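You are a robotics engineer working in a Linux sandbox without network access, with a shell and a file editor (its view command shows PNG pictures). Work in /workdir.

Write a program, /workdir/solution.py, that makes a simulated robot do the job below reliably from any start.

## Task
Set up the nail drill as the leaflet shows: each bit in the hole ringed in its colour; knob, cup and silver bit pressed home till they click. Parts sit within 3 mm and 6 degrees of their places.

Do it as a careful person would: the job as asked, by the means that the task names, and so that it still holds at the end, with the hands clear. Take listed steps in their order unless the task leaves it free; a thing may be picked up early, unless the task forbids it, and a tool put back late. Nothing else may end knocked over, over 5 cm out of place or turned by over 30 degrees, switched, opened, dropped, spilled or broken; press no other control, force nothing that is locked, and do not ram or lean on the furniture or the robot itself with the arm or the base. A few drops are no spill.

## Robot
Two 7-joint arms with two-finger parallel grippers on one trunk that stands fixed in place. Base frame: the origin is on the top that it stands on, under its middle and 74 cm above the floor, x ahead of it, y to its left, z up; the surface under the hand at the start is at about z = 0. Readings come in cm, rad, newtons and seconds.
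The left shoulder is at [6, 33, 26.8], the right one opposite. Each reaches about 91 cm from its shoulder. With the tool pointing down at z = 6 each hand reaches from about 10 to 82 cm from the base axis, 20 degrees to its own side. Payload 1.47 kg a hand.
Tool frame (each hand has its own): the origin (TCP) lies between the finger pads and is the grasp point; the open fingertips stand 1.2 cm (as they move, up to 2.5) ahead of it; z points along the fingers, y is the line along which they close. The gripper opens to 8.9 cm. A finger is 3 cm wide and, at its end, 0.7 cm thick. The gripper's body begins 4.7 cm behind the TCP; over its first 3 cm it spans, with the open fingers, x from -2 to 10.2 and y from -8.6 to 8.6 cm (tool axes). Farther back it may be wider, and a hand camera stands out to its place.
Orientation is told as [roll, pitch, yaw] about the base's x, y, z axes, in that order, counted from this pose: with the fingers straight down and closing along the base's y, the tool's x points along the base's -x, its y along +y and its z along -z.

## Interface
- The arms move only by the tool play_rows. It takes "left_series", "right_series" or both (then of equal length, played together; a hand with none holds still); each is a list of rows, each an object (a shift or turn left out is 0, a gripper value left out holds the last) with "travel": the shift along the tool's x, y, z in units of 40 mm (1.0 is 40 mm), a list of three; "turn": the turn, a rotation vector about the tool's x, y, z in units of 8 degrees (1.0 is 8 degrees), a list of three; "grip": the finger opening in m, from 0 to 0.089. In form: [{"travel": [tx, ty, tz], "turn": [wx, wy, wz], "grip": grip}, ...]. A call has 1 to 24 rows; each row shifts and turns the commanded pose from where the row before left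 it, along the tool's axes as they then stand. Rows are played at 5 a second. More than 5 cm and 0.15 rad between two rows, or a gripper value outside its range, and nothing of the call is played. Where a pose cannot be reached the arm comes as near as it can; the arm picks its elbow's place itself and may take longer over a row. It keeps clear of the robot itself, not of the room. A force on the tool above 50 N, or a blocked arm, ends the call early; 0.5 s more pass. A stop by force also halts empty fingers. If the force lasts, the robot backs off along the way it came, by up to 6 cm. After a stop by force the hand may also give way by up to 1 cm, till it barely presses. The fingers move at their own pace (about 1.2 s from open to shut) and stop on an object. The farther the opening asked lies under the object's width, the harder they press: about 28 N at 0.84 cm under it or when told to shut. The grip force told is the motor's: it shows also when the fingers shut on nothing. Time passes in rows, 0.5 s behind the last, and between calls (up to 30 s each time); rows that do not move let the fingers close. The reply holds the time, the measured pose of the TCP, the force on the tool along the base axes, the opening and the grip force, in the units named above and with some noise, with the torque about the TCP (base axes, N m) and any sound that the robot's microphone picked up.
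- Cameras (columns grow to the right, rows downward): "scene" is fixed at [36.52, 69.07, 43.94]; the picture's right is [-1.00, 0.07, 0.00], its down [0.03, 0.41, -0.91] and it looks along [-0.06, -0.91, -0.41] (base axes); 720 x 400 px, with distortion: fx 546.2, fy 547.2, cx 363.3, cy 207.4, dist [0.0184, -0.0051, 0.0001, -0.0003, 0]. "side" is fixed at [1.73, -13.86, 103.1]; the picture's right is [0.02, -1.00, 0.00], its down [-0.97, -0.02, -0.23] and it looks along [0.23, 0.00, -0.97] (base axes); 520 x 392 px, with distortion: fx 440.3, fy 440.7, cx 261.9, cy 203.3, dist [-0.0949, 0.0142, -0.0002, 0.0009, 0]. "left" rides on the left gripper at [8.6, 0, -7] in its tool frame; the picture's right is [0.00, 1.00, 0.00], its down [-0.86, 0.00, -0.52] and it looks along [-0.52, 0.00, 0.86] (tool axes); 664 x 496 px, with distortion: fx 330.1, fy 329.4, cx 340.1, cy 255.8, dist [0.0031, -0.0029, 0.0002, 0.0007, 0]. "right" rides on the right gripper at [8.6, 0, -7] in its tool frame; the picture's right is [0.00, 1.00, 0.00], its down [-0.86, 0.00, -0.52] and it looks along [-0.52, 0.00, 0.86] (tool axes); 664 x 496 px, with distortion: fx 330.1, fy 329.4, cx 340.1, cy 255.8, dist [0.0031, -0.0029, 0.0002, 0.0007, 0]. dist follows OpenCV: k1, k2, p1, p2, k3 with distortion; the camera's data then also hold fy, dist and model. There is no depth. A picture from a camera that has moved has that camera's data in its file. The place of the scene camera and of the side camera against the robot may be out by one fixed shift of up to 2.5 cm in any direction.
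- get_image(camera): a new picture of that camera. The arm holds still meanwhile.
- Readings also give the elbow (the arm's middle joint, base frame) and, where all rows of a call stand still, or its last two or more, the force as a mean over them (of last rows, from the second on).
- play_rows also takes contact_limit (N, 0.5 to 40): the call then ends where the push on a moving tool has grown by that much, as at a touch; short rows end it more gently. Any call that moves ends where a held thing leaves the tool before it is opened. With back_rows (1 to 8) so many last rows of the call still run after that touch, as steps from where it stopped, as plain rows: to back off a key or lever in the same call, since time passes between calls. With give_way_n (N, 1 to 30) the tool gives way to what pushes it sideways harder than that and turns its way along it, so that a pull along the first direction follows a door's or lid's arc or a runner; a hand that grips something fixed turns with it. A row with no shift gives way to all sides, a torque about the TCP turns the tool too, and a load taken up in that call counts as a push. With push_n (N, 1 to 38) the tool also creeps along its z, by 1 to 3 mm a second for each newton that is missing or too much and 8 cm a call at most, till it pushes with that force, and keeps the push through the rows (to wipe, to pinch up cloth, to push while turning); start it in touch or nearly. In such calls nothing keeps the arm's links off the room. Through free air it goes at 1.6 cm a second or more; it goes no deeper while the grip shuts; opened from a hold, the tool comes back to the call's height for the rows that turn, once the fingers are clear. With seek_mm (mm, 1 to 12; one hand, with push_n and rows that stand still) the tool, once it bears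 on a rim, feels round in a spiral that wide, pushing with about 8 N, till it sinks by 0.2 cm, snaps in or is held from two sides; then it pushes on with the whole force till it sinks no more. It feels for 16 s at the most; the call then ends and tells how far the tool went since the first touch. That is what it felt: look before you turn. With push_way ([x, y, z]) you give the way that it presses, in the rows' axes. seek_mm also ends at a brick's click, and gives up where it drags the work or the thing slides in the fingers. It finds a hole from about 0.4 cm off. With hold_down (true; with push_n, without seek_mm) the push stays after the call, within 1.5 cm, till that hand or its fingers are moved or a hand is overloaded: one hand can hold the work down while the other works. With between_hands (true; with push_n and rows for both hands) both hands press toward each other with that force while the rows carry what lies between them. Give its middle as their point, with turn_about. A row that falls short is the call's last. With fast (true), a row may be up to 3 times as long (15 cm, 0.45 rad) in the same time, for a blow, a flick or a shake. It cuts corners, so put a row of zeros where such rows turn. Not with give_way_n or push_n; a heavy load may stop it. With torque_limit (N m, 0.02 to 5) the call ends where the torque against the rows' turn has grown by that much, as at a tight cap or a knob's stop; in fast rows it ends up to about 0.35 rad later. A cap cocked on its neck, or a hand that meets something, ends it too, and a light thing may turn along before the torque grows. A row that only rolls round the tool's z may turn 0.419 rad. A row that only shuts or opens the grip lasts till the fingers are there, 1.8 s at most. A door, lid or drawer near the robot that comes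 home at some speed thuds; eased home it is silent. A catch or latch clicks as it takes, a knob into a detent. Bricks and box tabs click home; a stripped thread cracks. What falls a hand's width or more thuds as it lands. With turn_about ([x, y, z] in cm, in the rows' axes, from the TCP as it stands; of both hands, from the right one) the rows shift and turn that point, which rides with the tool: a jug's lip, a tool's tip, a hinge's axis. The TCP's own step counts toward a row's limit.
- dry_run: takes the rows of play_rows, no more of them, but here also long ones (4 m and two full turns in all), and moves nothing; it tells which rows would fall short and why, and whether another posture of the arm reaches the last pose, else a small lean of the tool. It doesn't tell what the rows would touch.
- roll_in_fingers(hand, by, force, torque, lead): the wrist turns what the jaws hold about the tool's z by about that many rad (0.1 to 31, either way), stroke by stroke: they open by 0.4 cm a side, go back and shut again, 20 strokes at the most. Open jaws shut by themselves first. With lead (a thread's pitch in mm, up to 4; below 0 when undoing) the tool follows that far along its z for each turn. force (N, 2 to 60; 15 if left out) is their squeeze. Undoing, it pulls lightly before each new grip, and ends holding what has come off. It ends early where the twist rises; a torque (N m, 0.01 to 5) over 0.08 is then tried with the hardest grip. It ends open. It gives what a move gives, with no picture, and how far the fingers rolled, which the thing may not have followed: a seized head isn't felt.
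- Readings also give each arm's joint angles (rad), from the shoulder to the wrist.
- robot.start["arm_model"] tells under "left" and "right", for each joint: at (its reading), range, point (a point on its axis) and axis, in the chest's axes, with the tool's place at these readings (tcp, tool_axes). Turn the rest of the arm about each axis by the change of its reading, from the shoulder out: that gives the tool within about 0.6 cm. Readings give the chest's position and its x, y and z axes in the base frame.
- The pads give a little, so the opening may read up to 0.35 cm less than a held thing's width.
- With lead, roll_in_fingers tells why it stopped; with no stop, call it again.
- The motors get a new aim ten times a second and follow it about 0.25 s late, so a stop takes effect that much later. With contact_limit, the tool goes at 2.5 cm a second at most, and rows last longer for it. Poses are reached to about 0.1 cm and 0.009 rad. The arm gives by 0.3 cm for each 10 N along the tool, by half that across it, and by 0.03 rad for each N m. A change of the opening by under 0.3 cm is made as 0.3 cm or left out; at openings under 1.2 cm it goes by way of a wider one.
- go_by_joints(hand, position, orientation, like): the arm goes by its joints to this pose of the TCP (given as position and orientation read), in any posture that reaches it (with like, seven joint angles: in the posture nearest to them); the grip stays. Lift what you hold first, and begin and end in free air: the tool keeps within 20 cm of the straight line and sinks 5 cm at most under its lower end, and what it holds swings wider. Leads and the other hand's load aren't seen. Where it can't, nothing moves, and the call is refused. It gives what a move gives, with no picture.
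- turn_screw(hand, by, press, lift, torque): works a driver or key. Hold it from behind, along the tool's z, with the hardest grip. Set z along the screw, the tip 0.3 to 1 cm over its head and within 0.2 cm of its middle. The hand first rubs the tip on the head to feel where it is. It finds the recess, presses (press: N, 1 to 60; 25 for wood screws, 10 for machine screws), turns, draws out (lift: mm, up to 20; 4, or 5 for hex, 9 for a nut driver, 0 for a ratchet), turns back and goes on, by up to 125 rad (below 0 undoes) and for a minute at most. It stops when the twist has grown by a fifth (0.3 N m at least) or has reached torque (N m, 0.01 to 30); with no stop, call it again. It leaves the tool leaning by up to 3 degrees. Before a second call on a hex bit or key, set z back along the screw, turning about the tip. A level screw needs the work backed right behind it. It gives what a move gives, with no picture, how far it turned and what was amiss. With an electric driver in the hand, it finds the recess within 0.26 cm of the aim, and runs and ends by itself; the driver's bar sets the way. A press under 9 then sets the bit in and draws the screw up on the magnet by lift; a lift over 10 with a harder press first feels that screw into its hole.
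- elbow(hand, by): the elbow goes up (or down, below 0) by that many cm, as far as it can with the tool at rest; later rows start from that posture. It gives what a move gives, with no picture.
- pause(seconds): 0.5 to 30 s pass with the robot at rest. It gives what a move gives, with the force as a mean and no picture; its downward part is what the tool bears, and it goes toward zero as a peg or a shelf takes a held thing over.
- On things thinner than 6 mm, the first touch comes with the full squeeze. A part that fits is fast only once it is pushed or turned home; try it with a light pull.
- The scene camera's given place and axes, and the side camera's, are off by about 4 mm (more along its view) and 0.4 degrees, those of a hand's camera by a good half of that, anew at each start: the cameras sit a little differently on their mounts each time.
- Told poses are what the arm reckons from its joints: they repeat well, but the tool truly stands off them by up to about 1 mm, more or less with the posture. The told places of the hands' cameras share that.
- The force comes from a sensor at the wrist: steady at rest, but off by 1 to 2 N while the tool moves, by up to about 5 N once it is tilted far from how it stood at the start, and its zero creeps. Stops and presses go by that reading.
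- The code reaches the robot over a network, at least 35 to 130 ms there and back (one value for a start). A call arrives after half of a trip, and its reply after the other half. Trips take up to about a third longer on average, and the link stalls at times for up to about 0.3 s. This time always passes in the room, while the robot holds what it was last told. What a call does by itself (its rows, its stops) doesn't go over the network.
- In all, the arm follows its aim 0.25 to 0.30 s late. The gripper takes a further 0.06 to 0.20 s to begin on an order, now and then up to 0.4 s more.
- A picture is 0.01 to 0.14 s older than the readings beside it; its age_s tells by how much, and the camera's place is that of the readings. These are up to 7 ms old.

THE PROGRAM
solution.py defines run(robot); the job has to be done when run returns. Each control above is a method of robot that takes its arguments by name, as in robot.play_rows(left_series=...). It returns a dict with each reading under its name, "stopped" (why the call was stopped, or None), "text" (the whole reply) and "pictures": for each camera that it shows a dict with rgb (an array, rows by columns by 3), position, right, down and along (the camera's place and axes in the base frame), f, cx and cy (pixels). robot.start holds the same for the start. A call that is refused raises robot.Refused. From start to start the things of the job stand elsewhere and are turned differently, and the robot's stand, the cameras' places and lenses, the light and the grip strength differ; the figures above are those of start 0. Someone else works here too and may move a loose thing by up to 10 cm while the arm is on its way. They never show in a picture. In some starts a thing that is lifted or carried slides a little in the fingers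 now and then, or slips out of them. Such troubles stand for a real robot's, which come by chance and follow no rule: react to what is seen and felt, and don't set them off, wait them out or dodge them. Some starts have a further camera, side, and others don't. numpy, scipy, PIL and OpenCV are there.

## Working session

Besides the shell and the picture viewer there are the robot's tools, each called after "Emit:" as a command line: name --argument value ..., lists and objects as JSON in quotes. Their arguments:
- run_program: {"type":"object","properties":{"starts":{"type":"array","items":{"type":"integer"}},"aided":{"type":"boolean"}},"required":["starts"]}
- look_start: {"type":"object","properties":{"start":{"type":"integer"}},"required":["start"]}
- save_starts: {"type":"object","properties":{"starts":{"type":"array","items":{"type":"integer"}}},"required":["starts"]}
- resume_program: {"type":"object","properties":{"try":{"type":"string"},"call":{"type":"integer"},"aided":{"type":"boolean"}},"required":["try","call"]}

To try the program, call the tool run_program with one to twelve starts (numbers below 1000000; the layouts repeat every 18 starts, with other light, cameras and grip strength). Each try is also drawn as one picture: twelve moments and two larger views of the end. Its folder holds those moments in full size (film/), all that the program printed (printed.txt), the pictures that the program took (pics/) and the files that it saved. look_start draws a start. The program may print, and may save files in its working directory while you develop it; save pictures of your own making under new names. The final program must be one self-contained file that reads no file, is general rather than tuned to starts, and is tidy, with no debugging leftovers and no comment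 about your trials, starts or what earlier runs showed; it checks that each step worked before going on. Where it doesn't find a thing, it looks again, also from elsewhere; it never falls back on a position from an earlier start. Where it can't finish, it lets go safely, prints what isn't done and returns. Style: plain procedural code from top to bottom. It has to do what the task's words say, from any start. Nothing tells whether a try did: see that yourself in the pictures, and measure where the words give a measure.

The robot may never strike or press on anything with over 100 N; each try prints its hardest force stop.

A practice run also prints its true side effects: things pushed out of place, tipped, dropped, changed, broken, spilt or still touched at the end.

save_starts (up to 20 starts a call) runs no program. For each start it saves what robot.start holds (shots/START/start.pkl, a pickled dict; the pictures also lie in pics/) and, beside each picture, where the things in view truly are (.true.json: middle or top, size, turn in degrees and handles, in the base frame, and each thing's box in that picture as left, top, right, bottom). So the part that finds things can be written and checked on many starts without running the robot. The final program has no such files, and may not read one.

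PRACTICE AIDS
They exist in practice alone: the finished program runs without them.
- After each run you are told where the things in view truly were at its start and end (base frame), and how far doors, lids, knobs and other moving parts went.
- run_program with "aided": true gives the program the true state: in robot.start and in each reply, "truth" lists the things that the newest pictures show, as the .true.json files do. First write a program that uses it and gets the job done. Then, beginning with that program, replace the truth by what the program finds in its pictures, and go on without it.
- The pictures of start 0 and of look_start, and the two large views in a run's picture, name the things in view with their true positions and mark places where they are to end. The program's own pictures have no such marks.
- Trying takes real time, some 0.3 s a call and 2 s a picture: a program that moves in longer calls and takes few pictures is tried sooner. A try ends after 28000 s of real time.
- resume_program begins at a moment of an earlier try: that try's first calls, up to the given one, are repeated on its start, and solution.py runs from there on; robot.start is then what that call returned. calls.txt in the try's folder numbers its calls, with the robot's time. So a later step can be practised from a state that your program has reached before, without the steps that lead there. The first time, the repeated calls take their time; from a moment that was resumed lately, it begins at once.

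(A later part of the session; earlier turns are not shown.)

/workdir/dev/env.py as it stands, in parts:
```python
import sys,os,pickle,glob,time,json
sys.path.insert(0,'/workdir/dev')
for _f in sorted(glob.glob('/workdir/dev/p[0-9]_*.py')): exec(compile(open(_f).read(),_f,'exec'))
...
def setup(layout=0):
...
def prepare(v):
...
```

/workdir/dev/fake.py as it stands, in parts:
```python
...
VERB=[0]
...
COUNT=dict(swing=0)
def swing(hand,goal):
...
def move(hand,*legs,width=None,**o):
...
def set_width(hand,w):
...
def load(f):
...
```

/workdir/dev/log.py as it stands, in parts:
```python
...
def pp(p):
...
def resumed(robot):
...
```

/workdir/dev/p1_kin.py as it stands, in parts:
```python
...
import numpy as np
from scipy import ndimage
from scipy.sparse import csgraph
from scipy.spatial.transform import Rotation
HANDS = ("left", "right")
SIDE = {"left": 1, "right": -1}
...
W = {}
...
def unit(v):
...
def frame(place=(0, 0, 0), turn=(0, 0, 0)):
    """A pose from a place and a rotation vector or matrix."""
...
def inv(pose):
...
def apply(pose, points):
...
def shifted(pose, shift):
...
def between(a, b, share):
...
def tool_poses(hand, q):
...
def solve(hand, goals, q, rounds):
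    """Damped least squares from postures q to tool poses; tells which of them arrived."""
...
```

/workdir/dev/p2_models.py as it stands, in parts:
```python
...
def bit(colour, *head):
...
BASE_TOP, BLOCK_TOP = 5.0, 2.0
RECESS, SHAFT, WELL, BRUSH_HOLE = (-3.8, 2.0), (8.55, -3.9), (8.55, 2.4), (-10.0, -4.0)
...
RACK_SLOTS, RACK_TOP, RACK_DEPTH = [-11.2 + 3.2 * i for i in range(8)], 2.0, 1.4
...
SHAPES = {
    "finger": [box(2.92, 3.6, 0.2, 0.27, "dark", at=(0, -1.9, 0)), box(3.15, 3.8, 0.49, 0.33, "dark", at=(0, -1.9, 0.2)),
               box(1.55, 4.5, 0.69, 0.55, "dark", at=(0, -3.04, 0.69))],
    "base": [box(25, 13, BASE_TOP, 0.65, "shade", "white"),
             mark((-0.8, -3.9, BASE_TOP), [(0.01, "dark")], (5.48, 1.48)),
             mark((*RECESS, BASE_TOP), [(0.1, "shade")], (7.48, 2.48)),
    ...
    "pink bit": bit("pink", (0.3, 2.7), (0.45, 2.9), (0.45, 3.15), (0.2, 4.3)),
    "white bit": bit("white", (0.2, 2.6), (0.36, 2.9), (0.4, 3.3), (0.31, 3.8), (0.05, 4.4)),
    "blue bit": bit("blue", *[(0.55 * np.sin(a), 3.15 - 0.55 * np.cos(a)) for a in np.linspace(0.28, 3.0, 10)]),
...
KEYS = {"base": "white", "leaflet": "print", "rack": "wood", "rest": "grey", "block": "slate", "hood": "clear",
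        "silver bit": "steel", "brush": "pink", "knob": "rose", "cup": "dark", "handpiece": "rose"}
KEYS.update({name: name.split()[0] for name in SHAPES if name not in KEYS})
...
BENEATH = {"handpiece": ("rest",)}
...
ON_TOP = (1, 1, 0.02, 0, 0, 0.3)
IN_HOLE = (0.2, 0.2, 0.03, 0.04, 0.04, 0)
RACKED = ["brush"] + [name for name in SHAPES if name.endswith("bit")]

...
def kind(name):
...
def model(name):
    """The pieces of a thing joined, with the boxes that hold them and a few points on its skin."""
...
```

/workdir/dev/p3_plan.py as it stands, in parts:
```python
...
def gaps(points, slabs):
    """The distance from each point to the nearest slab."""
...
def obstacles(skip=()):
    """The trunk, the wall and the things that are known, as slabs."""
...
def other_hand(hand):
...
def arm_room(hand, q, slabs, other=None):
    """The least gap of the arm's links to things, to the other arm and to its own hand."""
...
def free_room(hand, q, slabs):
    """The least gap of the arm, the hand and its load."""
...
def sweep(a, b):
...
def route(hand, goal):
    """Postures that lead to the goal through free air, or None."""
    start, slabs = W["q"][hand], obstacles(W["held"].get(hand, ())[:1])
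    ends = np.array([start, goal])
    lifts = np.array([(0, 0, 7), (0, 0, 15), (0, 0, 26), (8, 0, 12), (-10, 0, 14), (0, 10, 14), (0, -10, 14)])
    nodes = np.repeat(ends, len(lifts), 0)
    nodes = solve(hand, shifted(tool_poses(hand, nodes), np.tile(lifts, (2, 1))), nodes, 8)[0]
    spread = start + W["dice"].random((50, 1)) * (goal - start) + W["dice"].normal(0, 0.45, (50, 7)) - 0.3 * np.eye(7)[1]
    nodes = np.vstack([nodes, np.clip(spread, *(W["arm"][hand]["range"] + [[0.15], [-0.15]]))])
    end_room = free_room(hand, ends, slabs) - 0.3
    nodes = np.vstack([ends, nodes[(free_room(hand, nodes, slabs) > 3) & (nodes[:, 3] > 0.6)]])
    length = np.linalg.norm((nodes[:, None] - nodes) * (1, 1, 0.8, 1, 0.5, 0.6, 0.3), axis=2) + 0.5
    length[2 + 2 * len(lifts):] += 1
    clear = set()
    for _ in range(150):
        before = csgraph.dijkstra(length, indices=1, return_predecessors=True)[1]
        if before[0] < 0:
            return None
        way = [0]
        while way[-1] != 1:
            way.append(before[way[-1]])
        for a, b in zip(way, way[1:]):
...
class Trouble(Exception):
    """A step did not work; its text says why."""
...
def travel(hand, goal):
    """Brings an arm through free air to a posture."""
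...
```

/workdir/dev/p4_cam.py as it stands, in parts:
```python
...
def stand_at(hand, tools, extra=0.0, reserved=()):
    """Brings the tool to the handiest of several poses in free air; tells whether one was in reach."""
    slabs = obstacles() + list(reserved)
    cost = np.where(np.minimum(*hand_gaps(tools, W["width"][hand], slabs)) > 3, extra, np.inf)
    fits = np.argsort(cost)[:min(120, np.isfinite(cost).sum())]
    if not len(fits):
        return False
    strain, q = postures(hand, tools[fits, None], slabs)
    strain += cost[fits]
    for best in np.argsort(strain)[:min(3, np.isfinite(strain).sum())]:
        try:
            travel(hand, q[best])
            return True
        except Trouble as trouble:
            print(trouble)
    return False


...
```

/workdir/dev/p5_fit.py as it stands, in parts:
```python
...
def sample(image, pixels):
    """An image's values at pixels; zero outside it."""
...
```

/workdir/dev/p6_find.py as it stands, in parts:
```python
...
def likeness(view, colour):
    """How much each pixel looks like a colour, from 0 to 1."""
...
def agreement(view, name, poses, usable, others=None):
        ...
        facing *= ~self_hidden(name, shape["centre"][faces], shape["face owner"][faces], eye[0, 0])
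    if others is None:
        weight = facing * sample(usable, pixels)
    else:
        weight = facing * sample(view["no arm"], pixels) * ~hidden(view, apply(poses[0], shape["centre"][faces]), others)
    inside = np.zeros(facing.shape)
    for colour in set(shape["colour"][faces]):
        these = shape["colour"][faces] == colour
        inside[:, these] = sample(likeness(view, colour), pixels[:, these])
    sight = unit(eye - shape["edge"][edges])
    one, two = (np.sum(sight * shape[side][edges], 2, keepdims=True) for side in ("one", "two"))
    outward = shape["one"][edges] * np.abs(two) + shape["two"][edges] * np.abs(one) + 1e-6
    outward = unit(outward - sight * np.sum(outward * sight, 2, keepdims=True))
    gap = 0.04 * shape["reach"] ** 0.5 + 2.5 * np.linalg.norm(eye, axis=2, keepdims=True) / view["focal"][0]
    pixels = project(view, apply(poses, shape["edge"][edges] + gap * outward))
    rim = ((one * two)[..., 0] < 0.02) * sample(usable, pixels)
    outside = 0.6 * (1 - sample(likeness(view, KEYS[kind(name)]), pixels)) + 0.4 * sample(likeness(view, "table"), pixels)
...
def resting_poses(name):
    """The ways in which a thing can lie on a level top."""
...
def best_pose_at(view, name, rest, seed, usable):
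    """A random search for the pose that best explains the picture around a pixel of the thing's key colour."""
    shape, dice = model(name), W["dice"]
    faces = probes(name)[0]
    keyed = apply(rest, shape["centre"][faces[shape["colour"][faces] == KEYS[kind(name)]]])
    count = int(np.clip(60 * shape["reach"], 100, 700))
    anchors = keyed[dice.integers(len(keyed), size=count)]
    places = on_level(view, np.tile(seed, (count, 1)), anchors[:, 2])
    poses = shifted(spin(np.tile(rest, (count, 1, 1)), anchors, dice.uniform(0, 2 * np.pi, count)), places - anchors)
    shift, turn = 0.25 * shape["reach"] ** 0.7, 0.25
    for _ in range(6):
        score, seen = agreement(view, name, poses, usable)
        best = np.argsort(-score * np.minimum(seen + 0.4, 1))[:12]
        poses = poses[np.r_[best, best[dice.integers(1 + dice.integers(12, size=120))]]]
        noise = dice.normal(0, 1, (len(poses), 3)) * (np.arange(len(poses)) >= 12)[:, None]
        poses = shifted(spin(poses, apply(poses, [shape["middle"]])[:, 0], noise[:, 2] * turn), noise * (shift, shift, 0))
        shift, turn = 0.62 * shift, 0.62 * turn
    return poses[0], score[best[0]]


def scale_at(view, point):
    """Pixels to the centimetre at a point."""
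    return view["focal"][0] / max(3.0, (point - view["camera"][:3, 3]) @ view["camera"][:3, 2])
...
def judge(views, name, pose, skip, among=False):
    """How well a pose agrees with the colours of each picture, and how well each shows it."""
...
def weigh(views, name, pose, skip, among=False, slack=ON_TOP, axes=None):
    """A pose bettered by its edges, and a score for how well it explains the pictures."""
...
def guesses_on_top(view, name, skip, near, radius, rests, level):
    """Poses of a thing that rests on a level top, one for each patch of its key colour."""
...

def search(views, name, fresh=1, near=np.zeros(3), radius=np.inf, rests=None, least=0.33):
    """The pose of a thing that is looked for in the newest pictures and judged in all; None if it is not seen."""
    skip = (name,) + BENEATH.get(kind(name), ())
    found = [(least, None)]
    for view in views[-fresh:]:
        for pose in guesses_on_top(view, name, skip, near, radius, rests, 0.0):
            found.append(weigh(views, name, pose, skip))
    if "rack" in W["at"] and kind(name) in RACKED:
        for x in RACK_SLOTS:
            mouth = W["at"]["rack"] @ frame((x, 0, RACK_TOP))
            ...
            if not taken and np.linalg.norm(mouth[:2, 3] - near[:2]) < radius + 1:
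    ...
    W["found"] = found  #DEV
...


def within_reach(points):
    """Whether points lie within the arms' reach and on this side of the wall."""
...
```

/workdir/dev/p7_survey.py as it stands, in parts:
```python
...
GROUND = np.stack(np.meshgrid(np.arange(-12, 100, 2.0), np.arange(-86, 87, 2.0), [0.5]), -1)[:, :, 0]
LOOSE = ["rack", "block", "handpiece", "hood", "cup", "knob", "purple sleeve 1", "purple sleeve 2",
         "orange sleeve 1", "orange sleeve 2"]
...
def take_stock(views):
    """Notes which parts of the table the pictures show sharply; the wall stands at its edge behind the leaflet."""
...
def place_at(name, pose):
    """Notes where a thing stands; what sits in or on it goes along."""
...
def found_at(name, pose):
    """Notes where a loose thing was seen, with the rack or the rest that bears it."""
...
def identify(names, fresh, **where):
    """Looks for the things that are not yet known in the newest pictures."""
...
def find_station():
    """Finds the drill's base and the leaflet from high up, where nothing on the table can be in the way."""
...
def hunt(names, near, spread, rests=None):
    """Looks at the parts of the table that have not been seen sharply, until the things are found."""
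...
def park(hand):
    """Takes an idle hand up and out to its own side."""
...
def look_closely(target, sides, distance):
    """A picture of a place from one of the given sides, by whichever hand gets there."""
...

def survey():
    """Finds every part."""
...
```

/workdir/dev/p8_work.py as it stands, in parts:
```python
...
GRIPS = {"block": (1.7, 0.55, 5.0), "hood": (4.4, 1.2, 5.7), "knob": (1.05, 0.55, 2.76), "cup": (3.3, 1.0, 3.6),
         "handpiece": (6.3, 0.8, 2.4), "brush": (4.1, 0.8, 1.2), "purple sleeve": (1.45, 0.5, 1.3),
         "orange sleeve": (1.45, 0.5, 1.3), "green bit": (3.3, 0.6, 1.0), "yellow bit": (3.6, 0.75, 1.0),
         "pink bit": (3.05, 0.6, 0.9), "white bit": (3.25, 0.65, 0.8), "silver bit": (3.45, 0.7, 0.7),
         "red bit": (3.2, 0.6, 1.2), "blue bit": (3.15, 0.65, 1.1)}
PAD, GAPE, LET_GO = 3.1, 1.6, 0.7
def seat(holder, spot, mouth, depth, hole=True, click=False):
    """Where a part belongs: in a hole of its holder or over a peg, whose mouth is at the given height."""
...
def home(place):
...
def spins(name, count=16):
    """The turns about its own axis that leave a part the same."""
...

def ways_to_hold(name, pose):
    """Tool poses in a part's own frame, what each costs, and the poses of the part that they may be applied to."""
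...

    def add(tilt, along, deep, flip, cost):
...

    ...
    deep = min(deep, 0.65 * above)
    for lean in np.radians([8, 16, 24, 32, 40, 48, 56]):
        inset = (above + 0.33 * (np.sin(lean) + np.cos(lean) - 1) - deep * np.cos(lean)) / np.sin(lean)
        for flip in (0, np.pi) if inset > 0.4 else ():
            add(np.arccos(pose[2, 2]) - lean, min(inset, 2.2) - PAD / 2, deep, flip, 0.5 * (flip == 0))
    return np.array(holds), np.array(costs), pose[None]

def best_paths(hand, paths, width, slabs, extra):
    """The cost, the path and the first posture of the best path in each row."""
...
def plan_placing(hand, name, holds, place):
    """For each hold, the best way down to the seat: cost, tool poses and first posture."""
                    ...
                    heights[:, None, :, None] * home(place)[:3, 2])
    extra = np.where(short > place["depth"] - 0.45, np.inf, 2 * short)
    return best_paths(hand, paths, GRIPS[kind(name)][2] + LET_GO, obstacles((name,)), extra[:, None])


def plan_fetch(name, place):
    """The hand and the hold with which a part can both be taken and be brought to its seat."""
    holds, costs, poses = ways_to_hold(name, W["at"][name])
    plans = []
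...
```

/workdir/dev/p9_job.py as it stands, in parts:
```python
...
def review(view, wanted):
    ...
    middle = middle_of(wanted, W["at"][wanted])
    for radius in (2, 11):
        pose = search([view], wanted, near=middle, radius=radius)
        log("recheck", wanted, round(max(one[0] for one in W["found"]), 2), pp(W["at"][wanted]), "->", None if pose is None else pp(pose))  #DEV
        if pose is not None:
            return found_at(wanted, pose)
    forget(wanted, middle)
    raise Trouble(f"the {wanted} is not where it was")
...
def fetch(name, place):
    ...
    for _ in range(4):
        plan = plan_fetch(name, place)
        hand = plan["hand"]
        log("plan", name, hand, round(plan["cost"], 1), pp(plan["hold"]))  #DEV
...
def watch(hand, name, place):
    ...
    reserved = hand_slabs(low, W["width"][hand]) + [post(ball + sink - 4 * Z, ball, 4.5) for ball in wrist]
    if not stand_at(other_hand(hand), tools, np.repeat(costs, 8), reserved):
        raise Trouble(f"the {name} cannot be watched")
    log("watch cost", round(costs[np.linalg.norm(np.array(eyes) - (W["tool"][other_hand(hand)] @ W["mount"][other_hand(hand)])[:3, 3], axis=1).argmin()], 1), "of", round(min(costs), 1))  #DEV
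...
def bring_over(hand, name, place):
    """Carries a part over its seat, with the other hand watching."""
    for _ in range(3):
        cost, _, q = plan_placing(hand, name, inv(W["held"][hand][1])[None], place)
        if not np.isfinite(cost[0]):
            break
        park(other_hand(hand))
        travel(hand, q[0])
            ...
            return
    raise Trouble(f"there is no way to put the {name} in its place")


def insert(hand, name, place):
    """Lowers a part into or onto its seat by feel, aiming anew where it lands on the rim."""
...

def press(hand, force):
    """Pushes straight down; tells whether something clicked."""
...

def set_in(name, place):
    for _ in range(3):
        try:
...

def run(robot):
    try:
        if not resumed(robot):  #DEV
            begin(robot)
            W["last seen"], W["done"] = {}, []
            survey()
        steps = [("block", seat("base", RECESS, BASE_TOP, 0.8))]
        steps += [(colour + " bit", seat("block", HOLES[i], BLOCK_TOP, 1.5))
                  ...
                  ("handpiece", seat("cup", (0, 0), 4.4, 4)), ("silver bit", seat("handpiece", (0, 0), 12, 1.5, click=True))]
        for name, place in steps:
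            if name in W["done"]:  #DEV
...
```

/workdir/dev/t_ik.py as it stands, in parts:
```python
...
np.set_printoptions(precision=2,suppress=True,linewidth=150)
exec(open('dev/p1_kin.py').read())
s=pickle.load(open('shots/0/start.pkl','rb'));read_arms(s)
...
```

View /workdir/v/a.png

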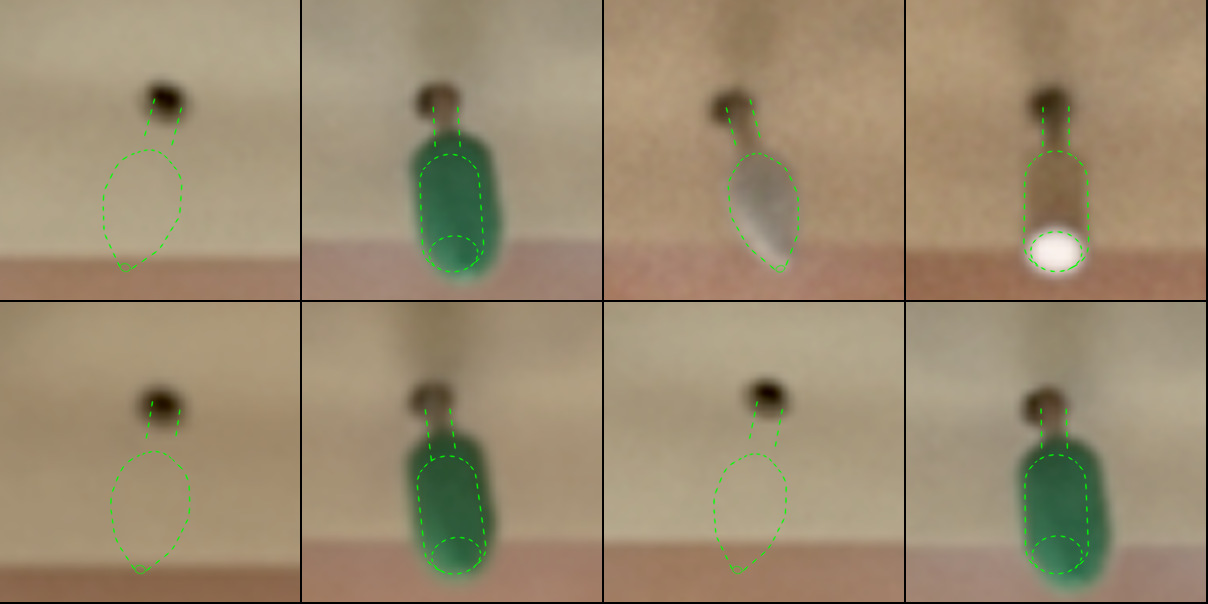

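```bash
cd /workdir && cat > dev/ed.py <<'E'
def sub(f,a,b,c=1):
    f='/workdir/dev/'+f if not f.startswith('/') else f
    s=open(f).read(); assert a in s,(f,a); assert c!=1 or s.count(a)==1,('many',f,a); open(f,'w').write(s.replace(a,b))
def cut(f,a,b,new):
    """replace from the start of a up to the start of b"""
    f='/workdir/dev/'+f; s=open(f).read(); i=s.index(a); j=s.index(b,i+1) if b else len(s); open(f,'w').write(s[:i]+new+s[j:])
E
python - <<'E'
import sys; sys.path.insert(0,'/workdir/dev')
from ed import *
sub('p2_models.py','"white bit": bit("white",','"white bit": bit("shade",')
sub('p2_models.py','"silver bit": "steel", "brush"','"white bit": "shade", "silver bit": "steel", "brush"')
sub('p2_models.py','RACKED = ["brush"] + [name for name in SHAPES if name.endswith("bit")]','RACKED = ["brush"] + [colour + " bit" for colour in ("red", "blue", "green", "yellow", "pink", "white", "silver")]')
sub('p2_models.py','IN_HOLE = (0.2, 0.2, 0.03, 0.04, 0.04, 0)','IN_HOLE = (0.2, 0.2, 0.03, 0.06, 0.06, 0)')
sub('p6_find.py','inside[:, these] = sample(likeness(view, colour), pixels[:, these])','inside[:, these] = np.maximum(sample(likeness(view, colour), pixels[:, these]), 0.45 * (colour == "steel"))')
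cut('p6_find.py','def search(','def within_reach','''def in_slot(views, name, x):
    """How well a part that stands in a slot of the rack explains the pictures, and its pose there."""
    mouth = W["at"]["rack"] @ frame((x, 0, RACK_TOP))
    pose = shifted(mouth, -Z * RACK_DEPTH)
    taken = any(np.linalg.norm(one[:2, 3] - mouth[:2, 3]) < 1 for other, one in W["at"].items() if other != name)
    if taken or judge(views, name, pose, (name,), True)[0].max() < 0.15:
        return 0.0, pose
    return weigh(views, name, pose, (name,), True, IN_HOLE, mouth)


def search(views, name, fresh=1, near=np.zeros(3), radius=np.inf, rests=None, least=0.33):
    """The pose of a thing that is looked for in the newest pictures and judged in all; None if it is not seen."""
    skip = (name,) + BENEATH.get(kind(name), ())
    found = [(least, None)]
    for view in views[-fresh:]:
        for pose in guesses_on_top(view, name, skip, near, radius, rests, 0.0):
            found.append(weigh(views, name, pose, skip))
    W["found"] = found  #DEV
    return max(found, key=lambda one: one[0])[1]


''')
sub('p1_kin.py','from scipy import ndimage\n','from scipy import ndimage, optimize\n')
cut('p7_survey.py','def survey():',None,'''def read_rack(views):
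    """Tells which of the parts that are not yet known stands in which slot of the rack."""
    names = [name for name in RACKED if name not in W["at"]]
    found = [[in_slot(views, name, x) for x in RACK_SLOTS] for name in names]
    scores = np.array([[score for score, _ in row] for row in found]).reshape(-1, len(RACK_SLOTS))
    log("rack", names, "\\n", scores)  #DEV
    for row, slot in zip(*optimize.linear_sum_assignment(-scores * (scores > 0.3))):
        if scores[row, slot] > 0.3:
            found_at(names[row], found[row][slot][1])


def inspect_rack():
    """Looks at the rack from both its sides and notes what stands in it."""
    views = []
    for side in (1, -1):
        rack = W["at"]["rack"]
        if look_closely(apply(rack, Z * 3), [side * rack[:3, 1]], 24):
            views.append(W["views"][-1])
            pose = search(views, "rack", near=rack[:3, 3], radius=11)
            if pose is not None:
                place_at("rack", pose)
            take_stock(views[-1:])
    read_rack(views or W["views"])


def survey():
    """Finds every part."""
    find_station()
    for hand in HANDS:
        park(hand)
    identify(LOOSE, len(W["views"]), rests=1)
    hunt(["rack"], W["at"]["base"][:3, 3], 40)
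    inspect_rack()
    identify(LOOSE, 2, rests=1)
    identify(RACKED, len(W["views"]), rests=1)
    hunt(LOOSE + RACKED, W["at"]["base"][:3, 3], 40, rests=1)
''')
E
cat > dev/t16.py <<'E'
exec(open('/workdir/dev/env.py').read())
log=print
for d in ['runs/009_start0','runs/009_start25','runs/009_start29','runs/010_start0']:
    setup(int(d.split('start')[1]))
    V=[prepare(v) for v in views(d) if v['width']>8]
    k=[i for i,v in enumerate(V) if 'rack' in v['at']][0]
    v=V[k];W['at']=dict(V[k+1]['at']) if k+1<len(V) else dict(v['at'])
    for n in RACKED: W['at'].pop(n,None)
    t=time.time();read_rack([v]);print(time.time()-t)
E
sed -i 's/^    W\["in"\].pop(name, None)\n    if name in RACKED/XX/' dev/p7_survey.py; python dev/t16.py
```

```text
rack ['brush', 'red bit', 'blue bit', 'green bit', 'yellow bit', 'pink bit', 'white bit', 'silver bit'] 
 [[0.    0.    0.    0.    0.    0.    0.06  0.444]
 [0.    0.    0.    0.    0.    0.    0.173 0.275]
 [0.    0.    0.    0.    0.    0.    0.    0.   ]
 [0.    0.    0.    0.    0.66  0.    0.    0.   ]
 [0.    0.527 0.    0.    0.    0.    0.    0.   ]
 [0.    0.    0.    0.    0.    0.    0.621 0.187]
 [0.22  0.    0.157 0.273 0.    0.583 0.123 0.   ]
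 [0.236 0.138 0.177 0.438 0.181 0.601 0.247 0.132]]
0.9106526374816895
rack ['brush', 'red bit', 'blue bit', 'green bit', 'yellow bit', 'pink bit', 'white bit', 'silver bit'] 
 [[0.324 0.105 0.    0.    0.    0.    0.    0.   ]
 [0.239 0.207 0.    0.    0.    0.    0.    0.   ]
 [0.    0.    0.    0.    0.    0.    0.    0.   ]
 [0.    0.    0.    0.597 0.    0.    0.    0.   ]
 [0.    0.    0.    0.    0.    0.    0.475 0.   ]
 [0.147 0.62  0.    0.    0.    0.    0.    0.   ]
 [0.    0.114 0.535 0.    0.288 0.232 0.    0.266]
 [0.159 0.302 0.583 0.165 0.439 0.241 0.182 0.225]]
0.8586971759796143
rack ['brush', 'red bit', 'blue bit', 'green bit', 'yellow bit', 'pink bit', 'white bit', 'silver bit'] 
 [[0.    0.    0.    0.    0.    0.    0.042 0.407]
 [0.    0.    0.    0.    0.    0.    0.199 0.28 ]
 [0.    0.    0.    0.    0.    0.    0.    0.   ]
 [0.    0.    0.    0.    0.599 0.    0.    0.   ]
 [0.    0.511 0.    0.    0.    0.    0.    0.   ]
 [0.    0.    0.    0.    0.    0.    0.602 0.216]
 [0.205 0.    0.184 0.312 0.    0.54  0.114 0.   ]
 [0.246 0.148 0.204 0.431 0.183 0.58  0.233 0.164]]
0.7917146682739258
rack ['brush', 'red bit', 'blue bit', 'green bit', 'yellow bit', 'pink bit', 'white bit', 'silver bit'] 
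 [[0.    0.    0.    0.    0.    0.    0.054 0.415]
 [0.    0.    0.    0.    0.    0.    0.215 0.266]
 [0.    0.    0.    0.    0.    0.    0.    0.   ]
 [0.    0.    0.    0.    0.682 0.    0.    0.   ]
 [0.    0.524 0.    0.    0.    0.    0.    0.   ]
 [0.    0.    0.    0.    0.    0.    0.658 0.202]
 [0.192 0.    0.16  0.273 0.    0.609 0.114 0.   ]
 [0.208 0.174 0.185 0.447 0.131 0.62  0.272 0.165]]
0.8327012062072754
```

```bash
cd /workdir && python - <<'E'
import sys; sys.path.insert(0,'/workdir/dev')
from ed import *
sub('p1_kin.py','from scipy import ndimage, optimize\n','from scipy import ndimage\n')
sub('p2_models.py','RACKED = ["brush"] + [colour + " bit" for colour in ("red", "blue", "green", "yellow", "pink", "white", "silver")]','RACKED = ["green bit", "yellow bit", "pink bit", "brush", "red bit", "blue bit", "white bit", "silver bit"]')
cut('p6_find.py','def in_slot(','def search(','''def search_rack(views, name, slots=RACK_SLOTS):
    """The pose of a part that stands in one of the rack's slots; None if it is not seen there."""
    found = [(0.28, None)]
    for x in slots:
        mouth = W["at"]["rack"] @ frame((x, 0, RACK_TOP))
        pose = shifted(mouth, -Z * RACK_DEPTH)
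        taken = any(np.linalg.norm(one[:2, 3] - mouth[:2, 3]) < 1 for other, one in W["at"].items() if other != name)
        if not taken and judge(views, name, pose, (name,), True)[0].max() > 0.15:
            found.append(weigh(views, name, pose, (name,), True, IN_HOLE, mouth))
    log("  rack", name, np.round([one[0] for one in found[1:]], 2))  #DEV
    return max(found, key=lambda one: one[0])[1]


''')
cut('p7_survey.py','def read_rack(','def inspect_rack','')
sub('p7_survey.py','''    read_rack(views or W["views"])
''','''    for name in RACKED:
        pose = None if name in W["at"] else search_rack(views or W["views"], name)
        if pose is not None:
            found_at(name, pose)
''')
sub('p9_job.py','''    for radius in (2, 11):
        pose = search([view], wanted, near=middle, radius=radius)
        log("recheck", wanted, round(max(one[0] for one in W["found"]), 2), pp''','''    for radius in (2, 11):
        if W["in"].get(wanted) == "rack":
            pose = search_rack([view], wanted, [apply(inv(W["at"]["rack"]), W["at"][wanted][:3, 3] + RACK_DEPTH * W["at"][wanted][:3, 2])[0]])
        else:
            pose = search([view], wanted, near=middle, radius=radius)
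        log("recheck", wanted, round(max(one[0] for one in W.get("found", [[0]])), 2), pp''')
# routing
sub('p3_plan.py','''    nodes = np.repeat(ends, len(lifts), 0)
    nodes = solve(hand, shifted(tool_poses(hand, nodes), np.tile(lifts, (2, 1))), nodes, 8)[0]
''','''    lifts = np.array([np.vstack([lifts, np.outer((-6, -14), tool[:3, 2]), np.outer((8, 16, 26), (0, -0.0 + SIDE[hand], 0.2))])
                      for tool in tool_poses(hand, ends)])
    nodes = np.repeat(ends, lifts.shape[1], 0)
    nodes = solve(hand, shifted(tool_poses(hand, nodes), lifts.reshape(-1, 3)), nodes, 8)[0]
    nudged = np.repeat(ends, 40, 0) + W["dice"].normal(0, 0.2, (80, 7))
    room = free_room(hand, nudged, slabs).reshape(2, -1)
    nodes = np.vstack([nodes] + [some[np.argsort(-gap)[:4]] for some, gap in zip(np.split(nudged, 2), room)])
'''.replace('-0.0 + ',''))
sub('p3_plan.py','''    nodes = np.vstack([nodes, np.clip(spread, *(W["arm"][hand]["range"] + [[0.15], [-0.15]]))])
    end_room = free_room(hand, ends, slabs) - 0.3
    nodes = np.vstack([ends, nodes[(free_room(hand, nodes, slabs) > 3) & (nodes[:, 3] > 0.6)]])
    length = np.linalg.norm((nodes[:, None] - nodes) * (1, 1, 0.8, 1, 0.5, 0.6, 0.3), axis=2) + 0.5
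    length[2 + 2 * len(lifts):] += 1
''','''    nodes = np.clip(np.vstack([nodes, spread]), *(W["arm"][hand]["range"] + [[0.1], [-0.1]]))
    end_room = free_room(hand, ends, slabs) - 0.3
    fits = np.flatnonzero((free_room(hand, nodes, slabs) > 2.8) & (nodes[:, 3] > 0.6))
    nodes = np.vstack([ends, nodes[fits]])
    length = np.linalg.norm((nodes[:, None] - nodes) * (1, 1, 0.8, 1, 0.5, 0.6, 0.3), axis=2) + 0.5
    length[2:] += (fits >= 2 * lifts.shape[1])[:, None]
''')
sub('p4_cam.py','''    for best in np.argsort(strain)[:min(3, np.isfinite(strain).sum())]:
        try:
            travel(hand, q[best])
            return True
        except Trouble as trouble:
            print(trouble)
    return False
''','''    for _ in range(6):
        best = strain.argmin()
        if not np.isfinite(strain[best]):
            break
        try:
            travel(hand, q[best])
            return True
        except Trouble as trouble:
            log("stand_at", trouble)  #DEV
            strain[np.linalg.norm(q[:, :4] - q[best, :4], axis=1) < 0.4] = np.inf
    return False
''')
sub('p9_job.py','''    if not stand_at(other_hand(hand), tools, np.repeat(costs, 8), reserved):
''','''    crossed = np.maximum(0, SIDE[hand] * (apply(tools, [-25 * Z])[:, 0, 1] - mouth[1]))
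    if not stand_at(other_hand(hand), tools, np.repeat(costs, 8) + crossed / 8, reserved):
''')
sub('p8_work.py','''    extra = np.where(short > place["depth"] - 0.45, np.inf, 2 * short)
    return best_paths(hand, paths, GRIPS[kind(name)][2] + LET_GO, obstacles((name,)), extra[:, None])
''','''    extra = np.where(short > place["depth"] - 0.45, np.inf, 2 * short)
    watcher = unit((W["arm"][other_hand(hand)]["point"][0] - home(place)[:3, 3])[:2])
    askew = 1 - np.abs(paths[:, :, 0, :2, 1] @ watcher)
    return best_paths(hand, paths, GRIPS[kind(name)][2] + LET_GO, obstacles((name,)), extra[:, None] + askew)
''')
# relocation
sub('p8_work.py','''    for lean in np.radians([8, 16, 24, 32, 40, 48, 56]):
        inset = (above + 0.33 * (np.sin(lean) + np.cos(lean) - 1) - deep * np.cos(lean)) / np.sin(lean)
        for flip in (0, np.pi) if inset > 0.4 else ():
            add(np.arccos(pose[2, 2]) - lean, min(inset, 2.2) - PAD / 2, deep, flip, 0.5 * (flip == 0))
''','''    for lean in np.radians([-45, -30, -18, -8, 8, 16, 24, 32, 40, 48, 56]):
        sine = abs(np.sin(lean))
        inset = (above + 0.33 * (sine + np.cos(lean) - 1) - deep * np.cos(lean)) / sine
        for flip in (0, np.pi) if inset > 0.4 else ():
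            add(np.arccos(pose[2, 2]) - lean, np.sign(lean) * (min(inset, 2.2) - PAD / 2), deep, flip, 0.5 * (flip == 0))
''')
open('/workdir/dev/p8_work.py','a').write('''

def plan_aside(hand, name, place):
    """The way down to a bare spot of the table where the held part can be left and then be taken for its seat."""
    hold, slabs, dice = inv(W["held"][hand][1]), obstacles((name,)), W["dice"]
    room = gaps(GROUND, slabs) - model(name)["reach"]
    bare = ndimage.binary_erosion(W["table"], iterations=2 + int(model(name)["reach"] / 2)) & (room > 4)
    liking = np.minimum(room, 14) - 0.3 * np.linalg.norm(GROUND - (35, 0, 0), axis=2) + dice.normal(0, 3, room.shape)
    spots = GROUND[bare][np.argsort(-liking[bare])[:8]] * (1, 1, 0)
    rests = [rest @ roll for rest in resting_poses(name) for roll in spins(name, 72) if rest[2, 3] < model(name)["bulk"][0][2] + 0.2]
    rest = min(rests, key=lambda rest: (rest @ hold)[2, 2])
    poses = np.array([frame(spot, Z * yaw) @ rest for spot in spots for yaw in np.arange(8) * np.pi / 4])
    plans = []
    if len(poses):
        tools = shifted(poses @ hold, 0.15 * Z)
        paths = np.stack([shifted(tools, 4.5 * Z), tools], 1)[:, None]
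        cost, paths, q = best_paths(hand, paths, GRIPS[kind(name)][2] + LET_GO, slabs, 0)
        for i in np.argsort(cost + dice.random(len(cost)))[:min(12, np.isfinite(cost).sum())]:
            plans.append(dict(cost=cost[i] + plan_fetch(name, poses[i], place)["cost"], path=paths[i], q=q[i]))
            if plans[-1]["cost"] < 4:
                break
    return min(plans, key=lambda plan: plan["cost"], default=dict(cost=np.inf))
''')
sub('p8_work.py','''def plan_fetch(name, place):''','def plan_fetch(name, pose, place):')
sub('p8_work.py','ways_to_hold(name, W["at"][name])','ways_to_hold(name, pose)')
sub('p9_job.py','''        plan = plan_fetch(name, place)
''','''        plan = plan_fetch(name, W["at"][name], place)
        if plan["cost"] > 9:
            plan = min(plan, plan_fetch(name, W["at"][name], None), key=lambda one: one["cost"] + 5 * (one is not plan))
''')
sub('p9_job.py','''def press(hand, force):''','''def lay_aside(hand, name, place):
    """Leaves the held part on the table, where it can be taken in a better way."""
    plan = plan_aside(hand, name, place)
    if not np.isfinite(plan["cost"]):
        raise Trouble(f"there is no room to lay the {name} down")
    log("aside", name, round(plan["cost"], 1), pp(plan["path"][1]))  #DEV
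    above, tool = plan["path"]
    park(other_hand(hand))
    travel(hand, plan["q"])
    move(hand, (shifted(tool, Z * 0.7), 0.5), (shifted(tool, Z * -0.5), 0.12), contact_limit=4)
    pose = W["tool"][hand] @ W["held"].pop(hand)[1]
    set_width(hand, GRIPS[kind(name)][2] + LET_GO)
    found_at(name, pose)
    move(hand, (between(tool, above, 0.3), 0.5), (above, 1.5))


def press(hand, force):''')
sub('p9_job.py','''    for _ in range(3):
        cost, _, q = plan_placing(hand, name, inv(W["held"][hand][1])[None], place)
        if not np.isfinite(cost[0]):
            break
''','''    for _ in range(3):
        cost, _, q = plan_placing(hand, name, inv(W["held"][hand][1])[None], place)
        if cost[0] > 9:
            break
''')
sub('p9_job.py','''    raise Trouble(f"there is no way to put the {name} in its place")
''','''    lay_aside(hand, name, place)
    raise Trouble(f"the {name} has to be taken anew")
''')
sub('p9_job.py','seat("base", RECESS, BASE_TOP, 0.8)','seat("base", RECESS, BASE_TOP, 0.6)')
sub('p9_job.py','def set_in(name, place):\n    for _ in range(3):','def set_in(name, place):\n    for _ in range(4):')
sub('p9_job.py','''    try:
        if not resumed(robot):''','''    try:
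        if not resumed(robot):''')
s=open('/workdir/dev/p9_job.py').read()
i=s.index('        steps = [("block"'); j=s.index('        for name, place in steps:')
body=''.join(l[4:]+'\n' for l in s[i:j].splitlines())
s=s[:i]+s[j:].replace('in steps:','in the_steps():')
s=s.replace('def run(robot):','def the_steps():\n'+body+'    return steps\n\n\ndef run(robot):')
open('/workdir/dev/p9_job.py','w').write(s)
E
cat > dev/t15.py <<'E'
exec(open('/workdir/dev/fake.py').read())
load('runs/010_start0/c0058.pkl'); VERB[0]=1
W['at']['white bit']=W['at']['silver bit'];W['at']['silver bit']=shifted(W['at']['white bit'],Y*6.4)
_log=log
def log(*a):
    if a[0].strip() in('plan','aside','TROUBLE','stand_at','watch cost'): _log(*a)
for n,p in the_steps()[1:]:
    t=time.time();COUNT['swing']=0
    try: set_in(n,p)
    except Trouble as e: print('FAIL',e)
    print('   ',n,round(time.time()-t,1),COUNT)
E
python dev/t15.py
```

```text
plan red bit left 1.5 [-2.19  0.    2.34] z[0.707 0.    0.707] yaw180.0
aside red bit 2.5 [66.    9.86  2.85] z[-0.    -0.809 -0.588] yaw-90.0
TROUBLE the red bit has to be taken anew
the red bit has to be taken anew
plan red bit left 3.9 [-2.39  0.    3.36] z[ 0.956  0.    -0.292] yaw0.0
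TROUBLE the left arm has no free way
the left arm has no free way
TROUBLE the left arm has no free way
the left arm has no free way
TROUBLE the left arm has no free way
the left arm has no free way
FAIL the red bit could not be set in
    red bit 14.4 {'swing': 7}
watch cost 1.5 of 0.8
TROUBLE there is no room to lay the blue bit down
there is no room to lay the blue bit down
TROUBLE there is no room to lay the blue bit down
there is no room to lay the blue bit down
TROUBLE there is no room to lay the blue bit down
there is no room to lay the blue bit down
TROUBLE there is no room to lay the blue bit down
there is no room to lay the blue bit down
FAIL the blue bit could not be set in
    blue bit 10.1 {'swing': 4}
watch cost 1.4 of 1.1
TROUBLE there is no room to lay the green bit down
there is no room to lay the green bit down
TROUBLE there is no room to lay the green bit down
there is no room to lay the green bit down
TROUBLE there is no room to lay the green bit down
there is no room to lay the green bit down
TROUBLE there is no room to lay the green bit down
there is no room to lay the green bit down
FAIL the green bit could not be set in
    green bit 10.2 {'swing': 6}
aside yellow bit 3.9 [63.36 15.36  3.08] z[ 0.135  0.135 -0.982] yaw-135.0
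TROUBLE the yellow bit has to be taken anew
the yellow bit has to be taken anew
plan yellow bit left 3.5 [-2.63  0.    3.83] z[ 0.866  0.    -0.5  ] yaw0.0
watch cost 0.8 of 0.5
    yellow bit 2.0 {'swing': 9}
plan pink bit left 1.0 [-0.    0.    4.95] z[ 0.  0. -1.] yaw180.0
stand_at the right arm has no free way
stand_at the right arm has no free way
TROUBLE the pink bit cannot be watched
the pink bit cannot be watched
stand_at the right arm has no free way
stand_at the right arm has no free way
TROUBLE the pink bit cannot be watched
the pink bit cannot be watched
stand_at the right arm has no free way
stand_at the right arm has no free way
TROUBLE the pink bit cannot be watched
the pink bit cannot be watched
stand_at the right arm has no free way
stand_at the right arm has no free way
TROUBLE the pink bit cannot be watched
the pink bit cannot be watched
FAIL the pink bit could not be set in
    pink bit 26.2 {'swing': 6}
stand_at the right arm has no free way
stand_at the right arm has no free way
stand_at the right arm has no free way
stand_at the right arm has no free way
stand_at the right arm has no free way
stand_at the right arm has no free way
TROUBLE the white bit cannot be watched
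the white bit cannot be watched
TROUBLE there is no room to lay the white bit down
there is no room to lay the white bit down
TROUBLE there is no room to lay the white bit down
there is no room to lay the white bit down
TROUBLE there is no room to lay the white bit down
there is no room to lay the white bit down
FAIL the white bit could not be set in
    white bit 9.0 {'swing': 2}
watch cost 2.2 of 0.0
TROUBLE there is no room to lay the orange sleeve 1 down
there is no room to lay the orange sleeve 1 down
TROUBLE there is no room to lay the orange sleeve 1 down
there is no room to lay the orange sleeve 1 down
TROUBLE there is no room to lay the orange sleeve 1 down
there is no room to lay the orange sleeve 1 down
TROUBLE there is no room to lay the orange sleeve 1 down
there is no room to lay the orange sleeve 1 down
FAIL the orange sleeve 1 could not be set in
    orange sleeve 1 14.5 {'swing': 4}
watch cost 2.3 of 0.0
TROUBLE there is no room to lay the purple sleeve 1 down
there is no room to lay the purple sleeve 1 down
TROUBLE there is no room to lay the purple sleeve 1 down
there is no room to lay the purple sleeve 1 down
TROUBLE there is no room to lay the purple sleeve 1 down
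there is no room to lay the purple sleeve 1 down
TROUBLE there is no room to lay the purple sleeve 1 down
there is no room to lay the purple sleeve 1 down
FAIL the purple sleeve 1 could not be set in
    purple sleeve 1 14.1 {'swing': 4}
watch cost 2.2 of 0.0
TROUBLE there is no room to lay the orange sleeve 2 down
there is no room to lay the orange sleeve 2 down
TROUBLE there is no room to lay the orange sleeve 2 down
there is no room to lay the orange sleeve 2 down
TROUBLE there is no room to lay the orange sleeve 2 down
there is no room to lay the orange sleeve 2 down
TROUBLE there is no room to lay the orange sleeve 2 down
there is no room to lay the orange sleeve 2 down
FAIL the orange sleeve 2 could not be set in
    orange sleeve 2 13.2 {'swing': 4}
stand_at the right arm has no free way
watch cost 2.3 of 0.0
TROUBLE there is no room to lay the purple sleeve 2 down
there is no room to lay the purple sleeve 2 down
TROUBLE there is no room to lay the purple sleeve 2 down
there is no room to lay the purple sleeve 2 down
TROUBLE there is no room to lay the purple sleeve 2 down
there is no room to lay the purple sleeve 2 down
TROUBLE there is no room to lay the purple sleeve 2 down
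there is no room to lay the purple sleeve 2 down
FAIL the purple sleeve 2 could not be set in
    purple sleeve 2 15.1 {'swing': 4}
stand_at the right arm has no free way
watch cost 0.4 of 0.3
aside hood 4.0 [58.  34.   5.1] z[-0. -0. -1.] yaw90.0
TROUBLE the hood has to be taken anew
the hood has to be taken anew
plan hood left 0.3 [-0.    0.    5.36] z[ 0.  0. -1.] yaw180.0
watch cost 0.6 of 0.6
    hood 7.3 {'swing': 12}
plan knob right 2.4 [-0.  0.  3.] z[ 0.  0. -1.] yaw180.0
TROUBLE the knob cannot be watched
the knob cannot be watched
TROUBLE the knob cannot be watched
the knob cannot be watched
TROUBLE the knob cannot be watched
the knob cannot be watched
TROUBLE the knob cannot be watched
the knob cannot be watched
FAIL the knob could not be set in
    knob 0.9 {'swing': 4}
TROUBLE there is no room to lay the brush down
there is no room to lay the brush down
TROUBLE there is no room to lay the brush down
there is no room to lay the brush down
TROUBLE there is no room to lay the brush down
there is no room to lay the brush down
TROUBLE there is no room to lay the brush down
there is no room to lay the brush down
FAIL the brush could not be set in
    brush 0.1 {'swing': 0}
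aside cup 1.9 [58.   16.    3.15] z[ 0. -0. -1.] yaw140.0
TROUBLE the cup has to be taken anew
the cup has to be taken anew
plan cup left 0.3 [-0.    0.    4.75] z[ 0.  0. -1.] yaw180.0
watch cost 3.3 of 2.5
    cup 1.8 {'swing': 10}
plan handpiece right 1.6 [-1.6   0.    7.18] z[ 0.99   0.    -0.139] yaw0.0
TROUBLE the right arm has no free way
the right arm has no free way
TROUBLE the right arm has no free way
the right arm has no free way
TROUBLE the right arm has no free way
the right arm has no free way
watch cost 1.4 of 1.1
    handpiece 26.5 {'swing': 9}
plan silver bit left 0.2 [-0.    0.    5.24] z[ 0.  0. -1.] yaw180.0
watch cost 3.9 of 3.6
    silver bit 1.3 {'swing': 7}
```

```bash
cd /workdir && cat >> dev/fake.py <<'E'
_route=route
def route(hand,goal):
    t=time.time();w=_route(hand,goal)
    if w is None and VERB[0]:
        sl=obstacles(W["held"].get(hand, ())[:1]);e=np.array([W['q'][hand],goal])
        print('   noroute',hand,e.round(2).tolist(),'room',free_room(hand,e,sl),'arm',arm_room(hand,e,sl),pp(W['tool'][hand]),'->',pp(tool_poses(hand,goal)[0]),round(time.time()-t,1))
        pickle.dump(({k:v for k,v in W.items() if k not in('robot','models','views')},hand,goal),open('/tmp/noroute.pkl','wb'))
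        if VERB[0]>1: sys.exit()
    return w
def job(steps):
    for n,p in steps:
        t=time.time();COUNT['swing']=0
        try: set_in(n,p)
        except Trouble as e:
            print('FAIL',e);W['held'].clear();W['at'][n]=home(p);W['in'][n]=p['holder']
            for h in HANDS: swing(h,W['park'][h])
        log('time',n,round(time.time()-t,1),COUNT)
E
cat > dev/t15.py <<'E'
exec(open('/workdir/dev/fake.py').read())
load('runs/010_start0/c0058.pkl'); VERB[0]=2
W['at']['white bit']=W['at']['silver bit'];W['at']['silver bit']=shifted(W['at']['white bit'],Y*6.4)
_log=log
def log(*a):
    if a[0].strip() in('plan','aside','stand_at','watch cost','time'): _log(*a)
job(the_steps()[1:])
E
python dev/t15.py; cat > dev/t17.py <<'E'
exec(open('/workdir/dev/env.py').read())
d,hand,goal=pickle.load(open('/tmp/noroute.pkl','rb'));W.update(d)
sl=obstacles(W["held"].get(hand, ())[:1])
q=sweep(W['q'][hand],goal)
print(free_room(hand,q,sl).round(1)); print(arm_room(hand,q,sl).round(1))
for e in (W['q'][hand],goal):
    for lift in (3,7,15,26):
        n,ok=solve(hand,shifted(tool_poses(hand,e),Z*lift),e[None],8); print(lift,ok,n.round(2),free_room(hand,sweep(e,n[0]),sl).round(1))
E
python dev/t17.py
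```

```text
plan red bit left 1.5 [-2.19  0.    2.34] z[0.707 0.    0.707] yaw180.0
aside red bit 2.5 [66.    9.86  2.85] z[-0.    -0.809 -0.588] yaw-90.0
the red bit has to be taken anew
plan red bit left 3.9 [-2.39  0.    3.36] z[ 0.956  0.    -0.292] yaw0.0
   noroute left [[0.47, 0.83, -0.08, 1.29, -0.08, 1.09, -1.11], [-0.68, 1.3, 1.29, 2.73, -0.21, -0.45, -1.36]] room [3.064 3.362] arm [6.41  8.773] [66.    8.88  6.81] z[-0.     0.139 -0.99 ] yaw-90.0 -> [31.07 -8.77 14.36] z[-0.004 -0.956 -0.292] yaw-89.9 2.0
[  3.1   2.4   1.5   0.5  -0.3  -1.2  -2.1  -2.9  -3.8  -4.6  -5.4  -6.1  -6.9  -7.6  -8.3  -9.   -9.7 -10.3 -11.  -11.6 -12.1 -12.7 -13.2 -13.7 -14.2 -14.7 -15.1 -15.5 -15.9
 -16.2 -16.5 -16.8 -17.1 -17.3 -17.5 -17.7 -17.8 -18.  -18.1 -18.1 -18.2 -18.2 -18.2 -18.1 -18.  -17.9 -17.8 -17.6 -17.5 -17.2 -17.  -16.7 -16.4 -16.1 -15.8 -15.4 -15.  -14.6
 -14.1 -13.7 -13.2 -12.6 -12.1 -11.5 -11.  -10.4  -9.7  -9.1  -8.4  -7.7  -7.   -6.3  -5.6  -4.8  -4.1  -3.3  -3.2  -3.   -3.   -3.   -3.   -3.   -2.6  -1.7  -1.4  -1.4  -0.5
   0.4   1.3   2.1   2.6   3.4]
[ 6.4  6.4  6.5  6.5  6.7  6.9  7.   7.   7.1  7.3  7.5  7.8  8.   8.2  8.2  8.3  8.4  8.2  7.6  7.   6.4  5.8  5.3  4.8  4.3  3.8  3.3  2.9  2.5  2.1  1.8  1.4  1.1  0.7  0.2
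 -0.3 -0.8 -1.3 -1.8 -2.3 -2.8 -3.3 -3.8 -4.4 -4.9 -5.4 -5.9 -6.3 -6.3 -6.2 -6.1 -6.  -5.7 -5.3 -4.8 -4.4 -3.9 -3.5 -3.  -2.6 -2.1 -2.2 -2.2 -2.1 -1.9 -1.7 -1.4 -1.  -0.6 -0.2
  0.   0.2  0.5  0.8  1.2  1.6  2.1  2.6  3.1  3.6  4.2  4.7  5.3  5.9  6.5  7.1  7.7  8.3  8.9  9.3  9.3  8.8]
3 [ True] [[ 0.48  0.79 -0.08  1.26 -0.08  1.15 -1.12]] [3.1 3.1 3.2]
7 [ True] [[ 0.48  0.75 -0.08  1.21 -0.08  1.24 -1.13]] [3.1 3.1 3.2 3.6 4.1 4.6]
15 [ True] [[ 0.47  0.73 -0.08  1.03 -0.08  1.45 -1.15]] [3.1 3.2 3.4 3.8 4.3 4.7 4.4 3.7 3.1 2.8 2.9 3.3]
26 [False] [[ 0.46  0.92 -0.1   0.38 -0.05  1.87 -1.19]] [3.1 3.4 3.6 4.  3.9 3.7 3.4 3.2 3.1 2.9 2.8 2.7 2.7 2.7 2.7 2.7 2.8 2.9 3.  3.1 3.3 3.5 3.8 4.  4.3 4.6 5.  5.3 5.7]
3 [ True] [[-0.71  1.23  1.39  2.75 -0.17 -0.42 -1.29]] [3.4 3.8 4.2 4.7 5.1 5.6 6. ]
7 [ True] [[-0.78  1.15  1.53  2.76 -0.11 -0.37 -1.2 ]] [3.4 3.9 4.4 4.9 5.4 6.  6.5 7.  6.9 6.8 6.7 6.6 6.5 6.4]
15 [ True] [[-0.93  1.03  1.83  2.73 -0.01 -0.22 -1.04]] [3.4 3.9 4.5 5.1 5.8 6.4 7.  7.4 7.4 7.4 7.4 7.3 7.3 7.3 7.3 7.3 7.3 7.3 7.4 7.4 7.4 7.4 7.5 7.5 7.5 7.6 7.6 7.7]
26 [ True] [[-1.13  0.92  2.18  2.58  0.16  0.03 -0.91]] [ 3.4  3.9  4.5  5.1  5.8  6.4  7.   7.6  8.2  8.2  8.3  8.4  8.5  8.6  8.7  8.8  8.9  9.   9.1  9.2  9.3  9.4  9.5  9.7  9.8  9.9 10.1 10.2 10.4 10.5 10.7 10.8 11.  11.2 11.3
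 11.5 11.7 11.8 12.  12.1 12.3 12.5 12.6 12.8 13.  13.2 13.4]
```

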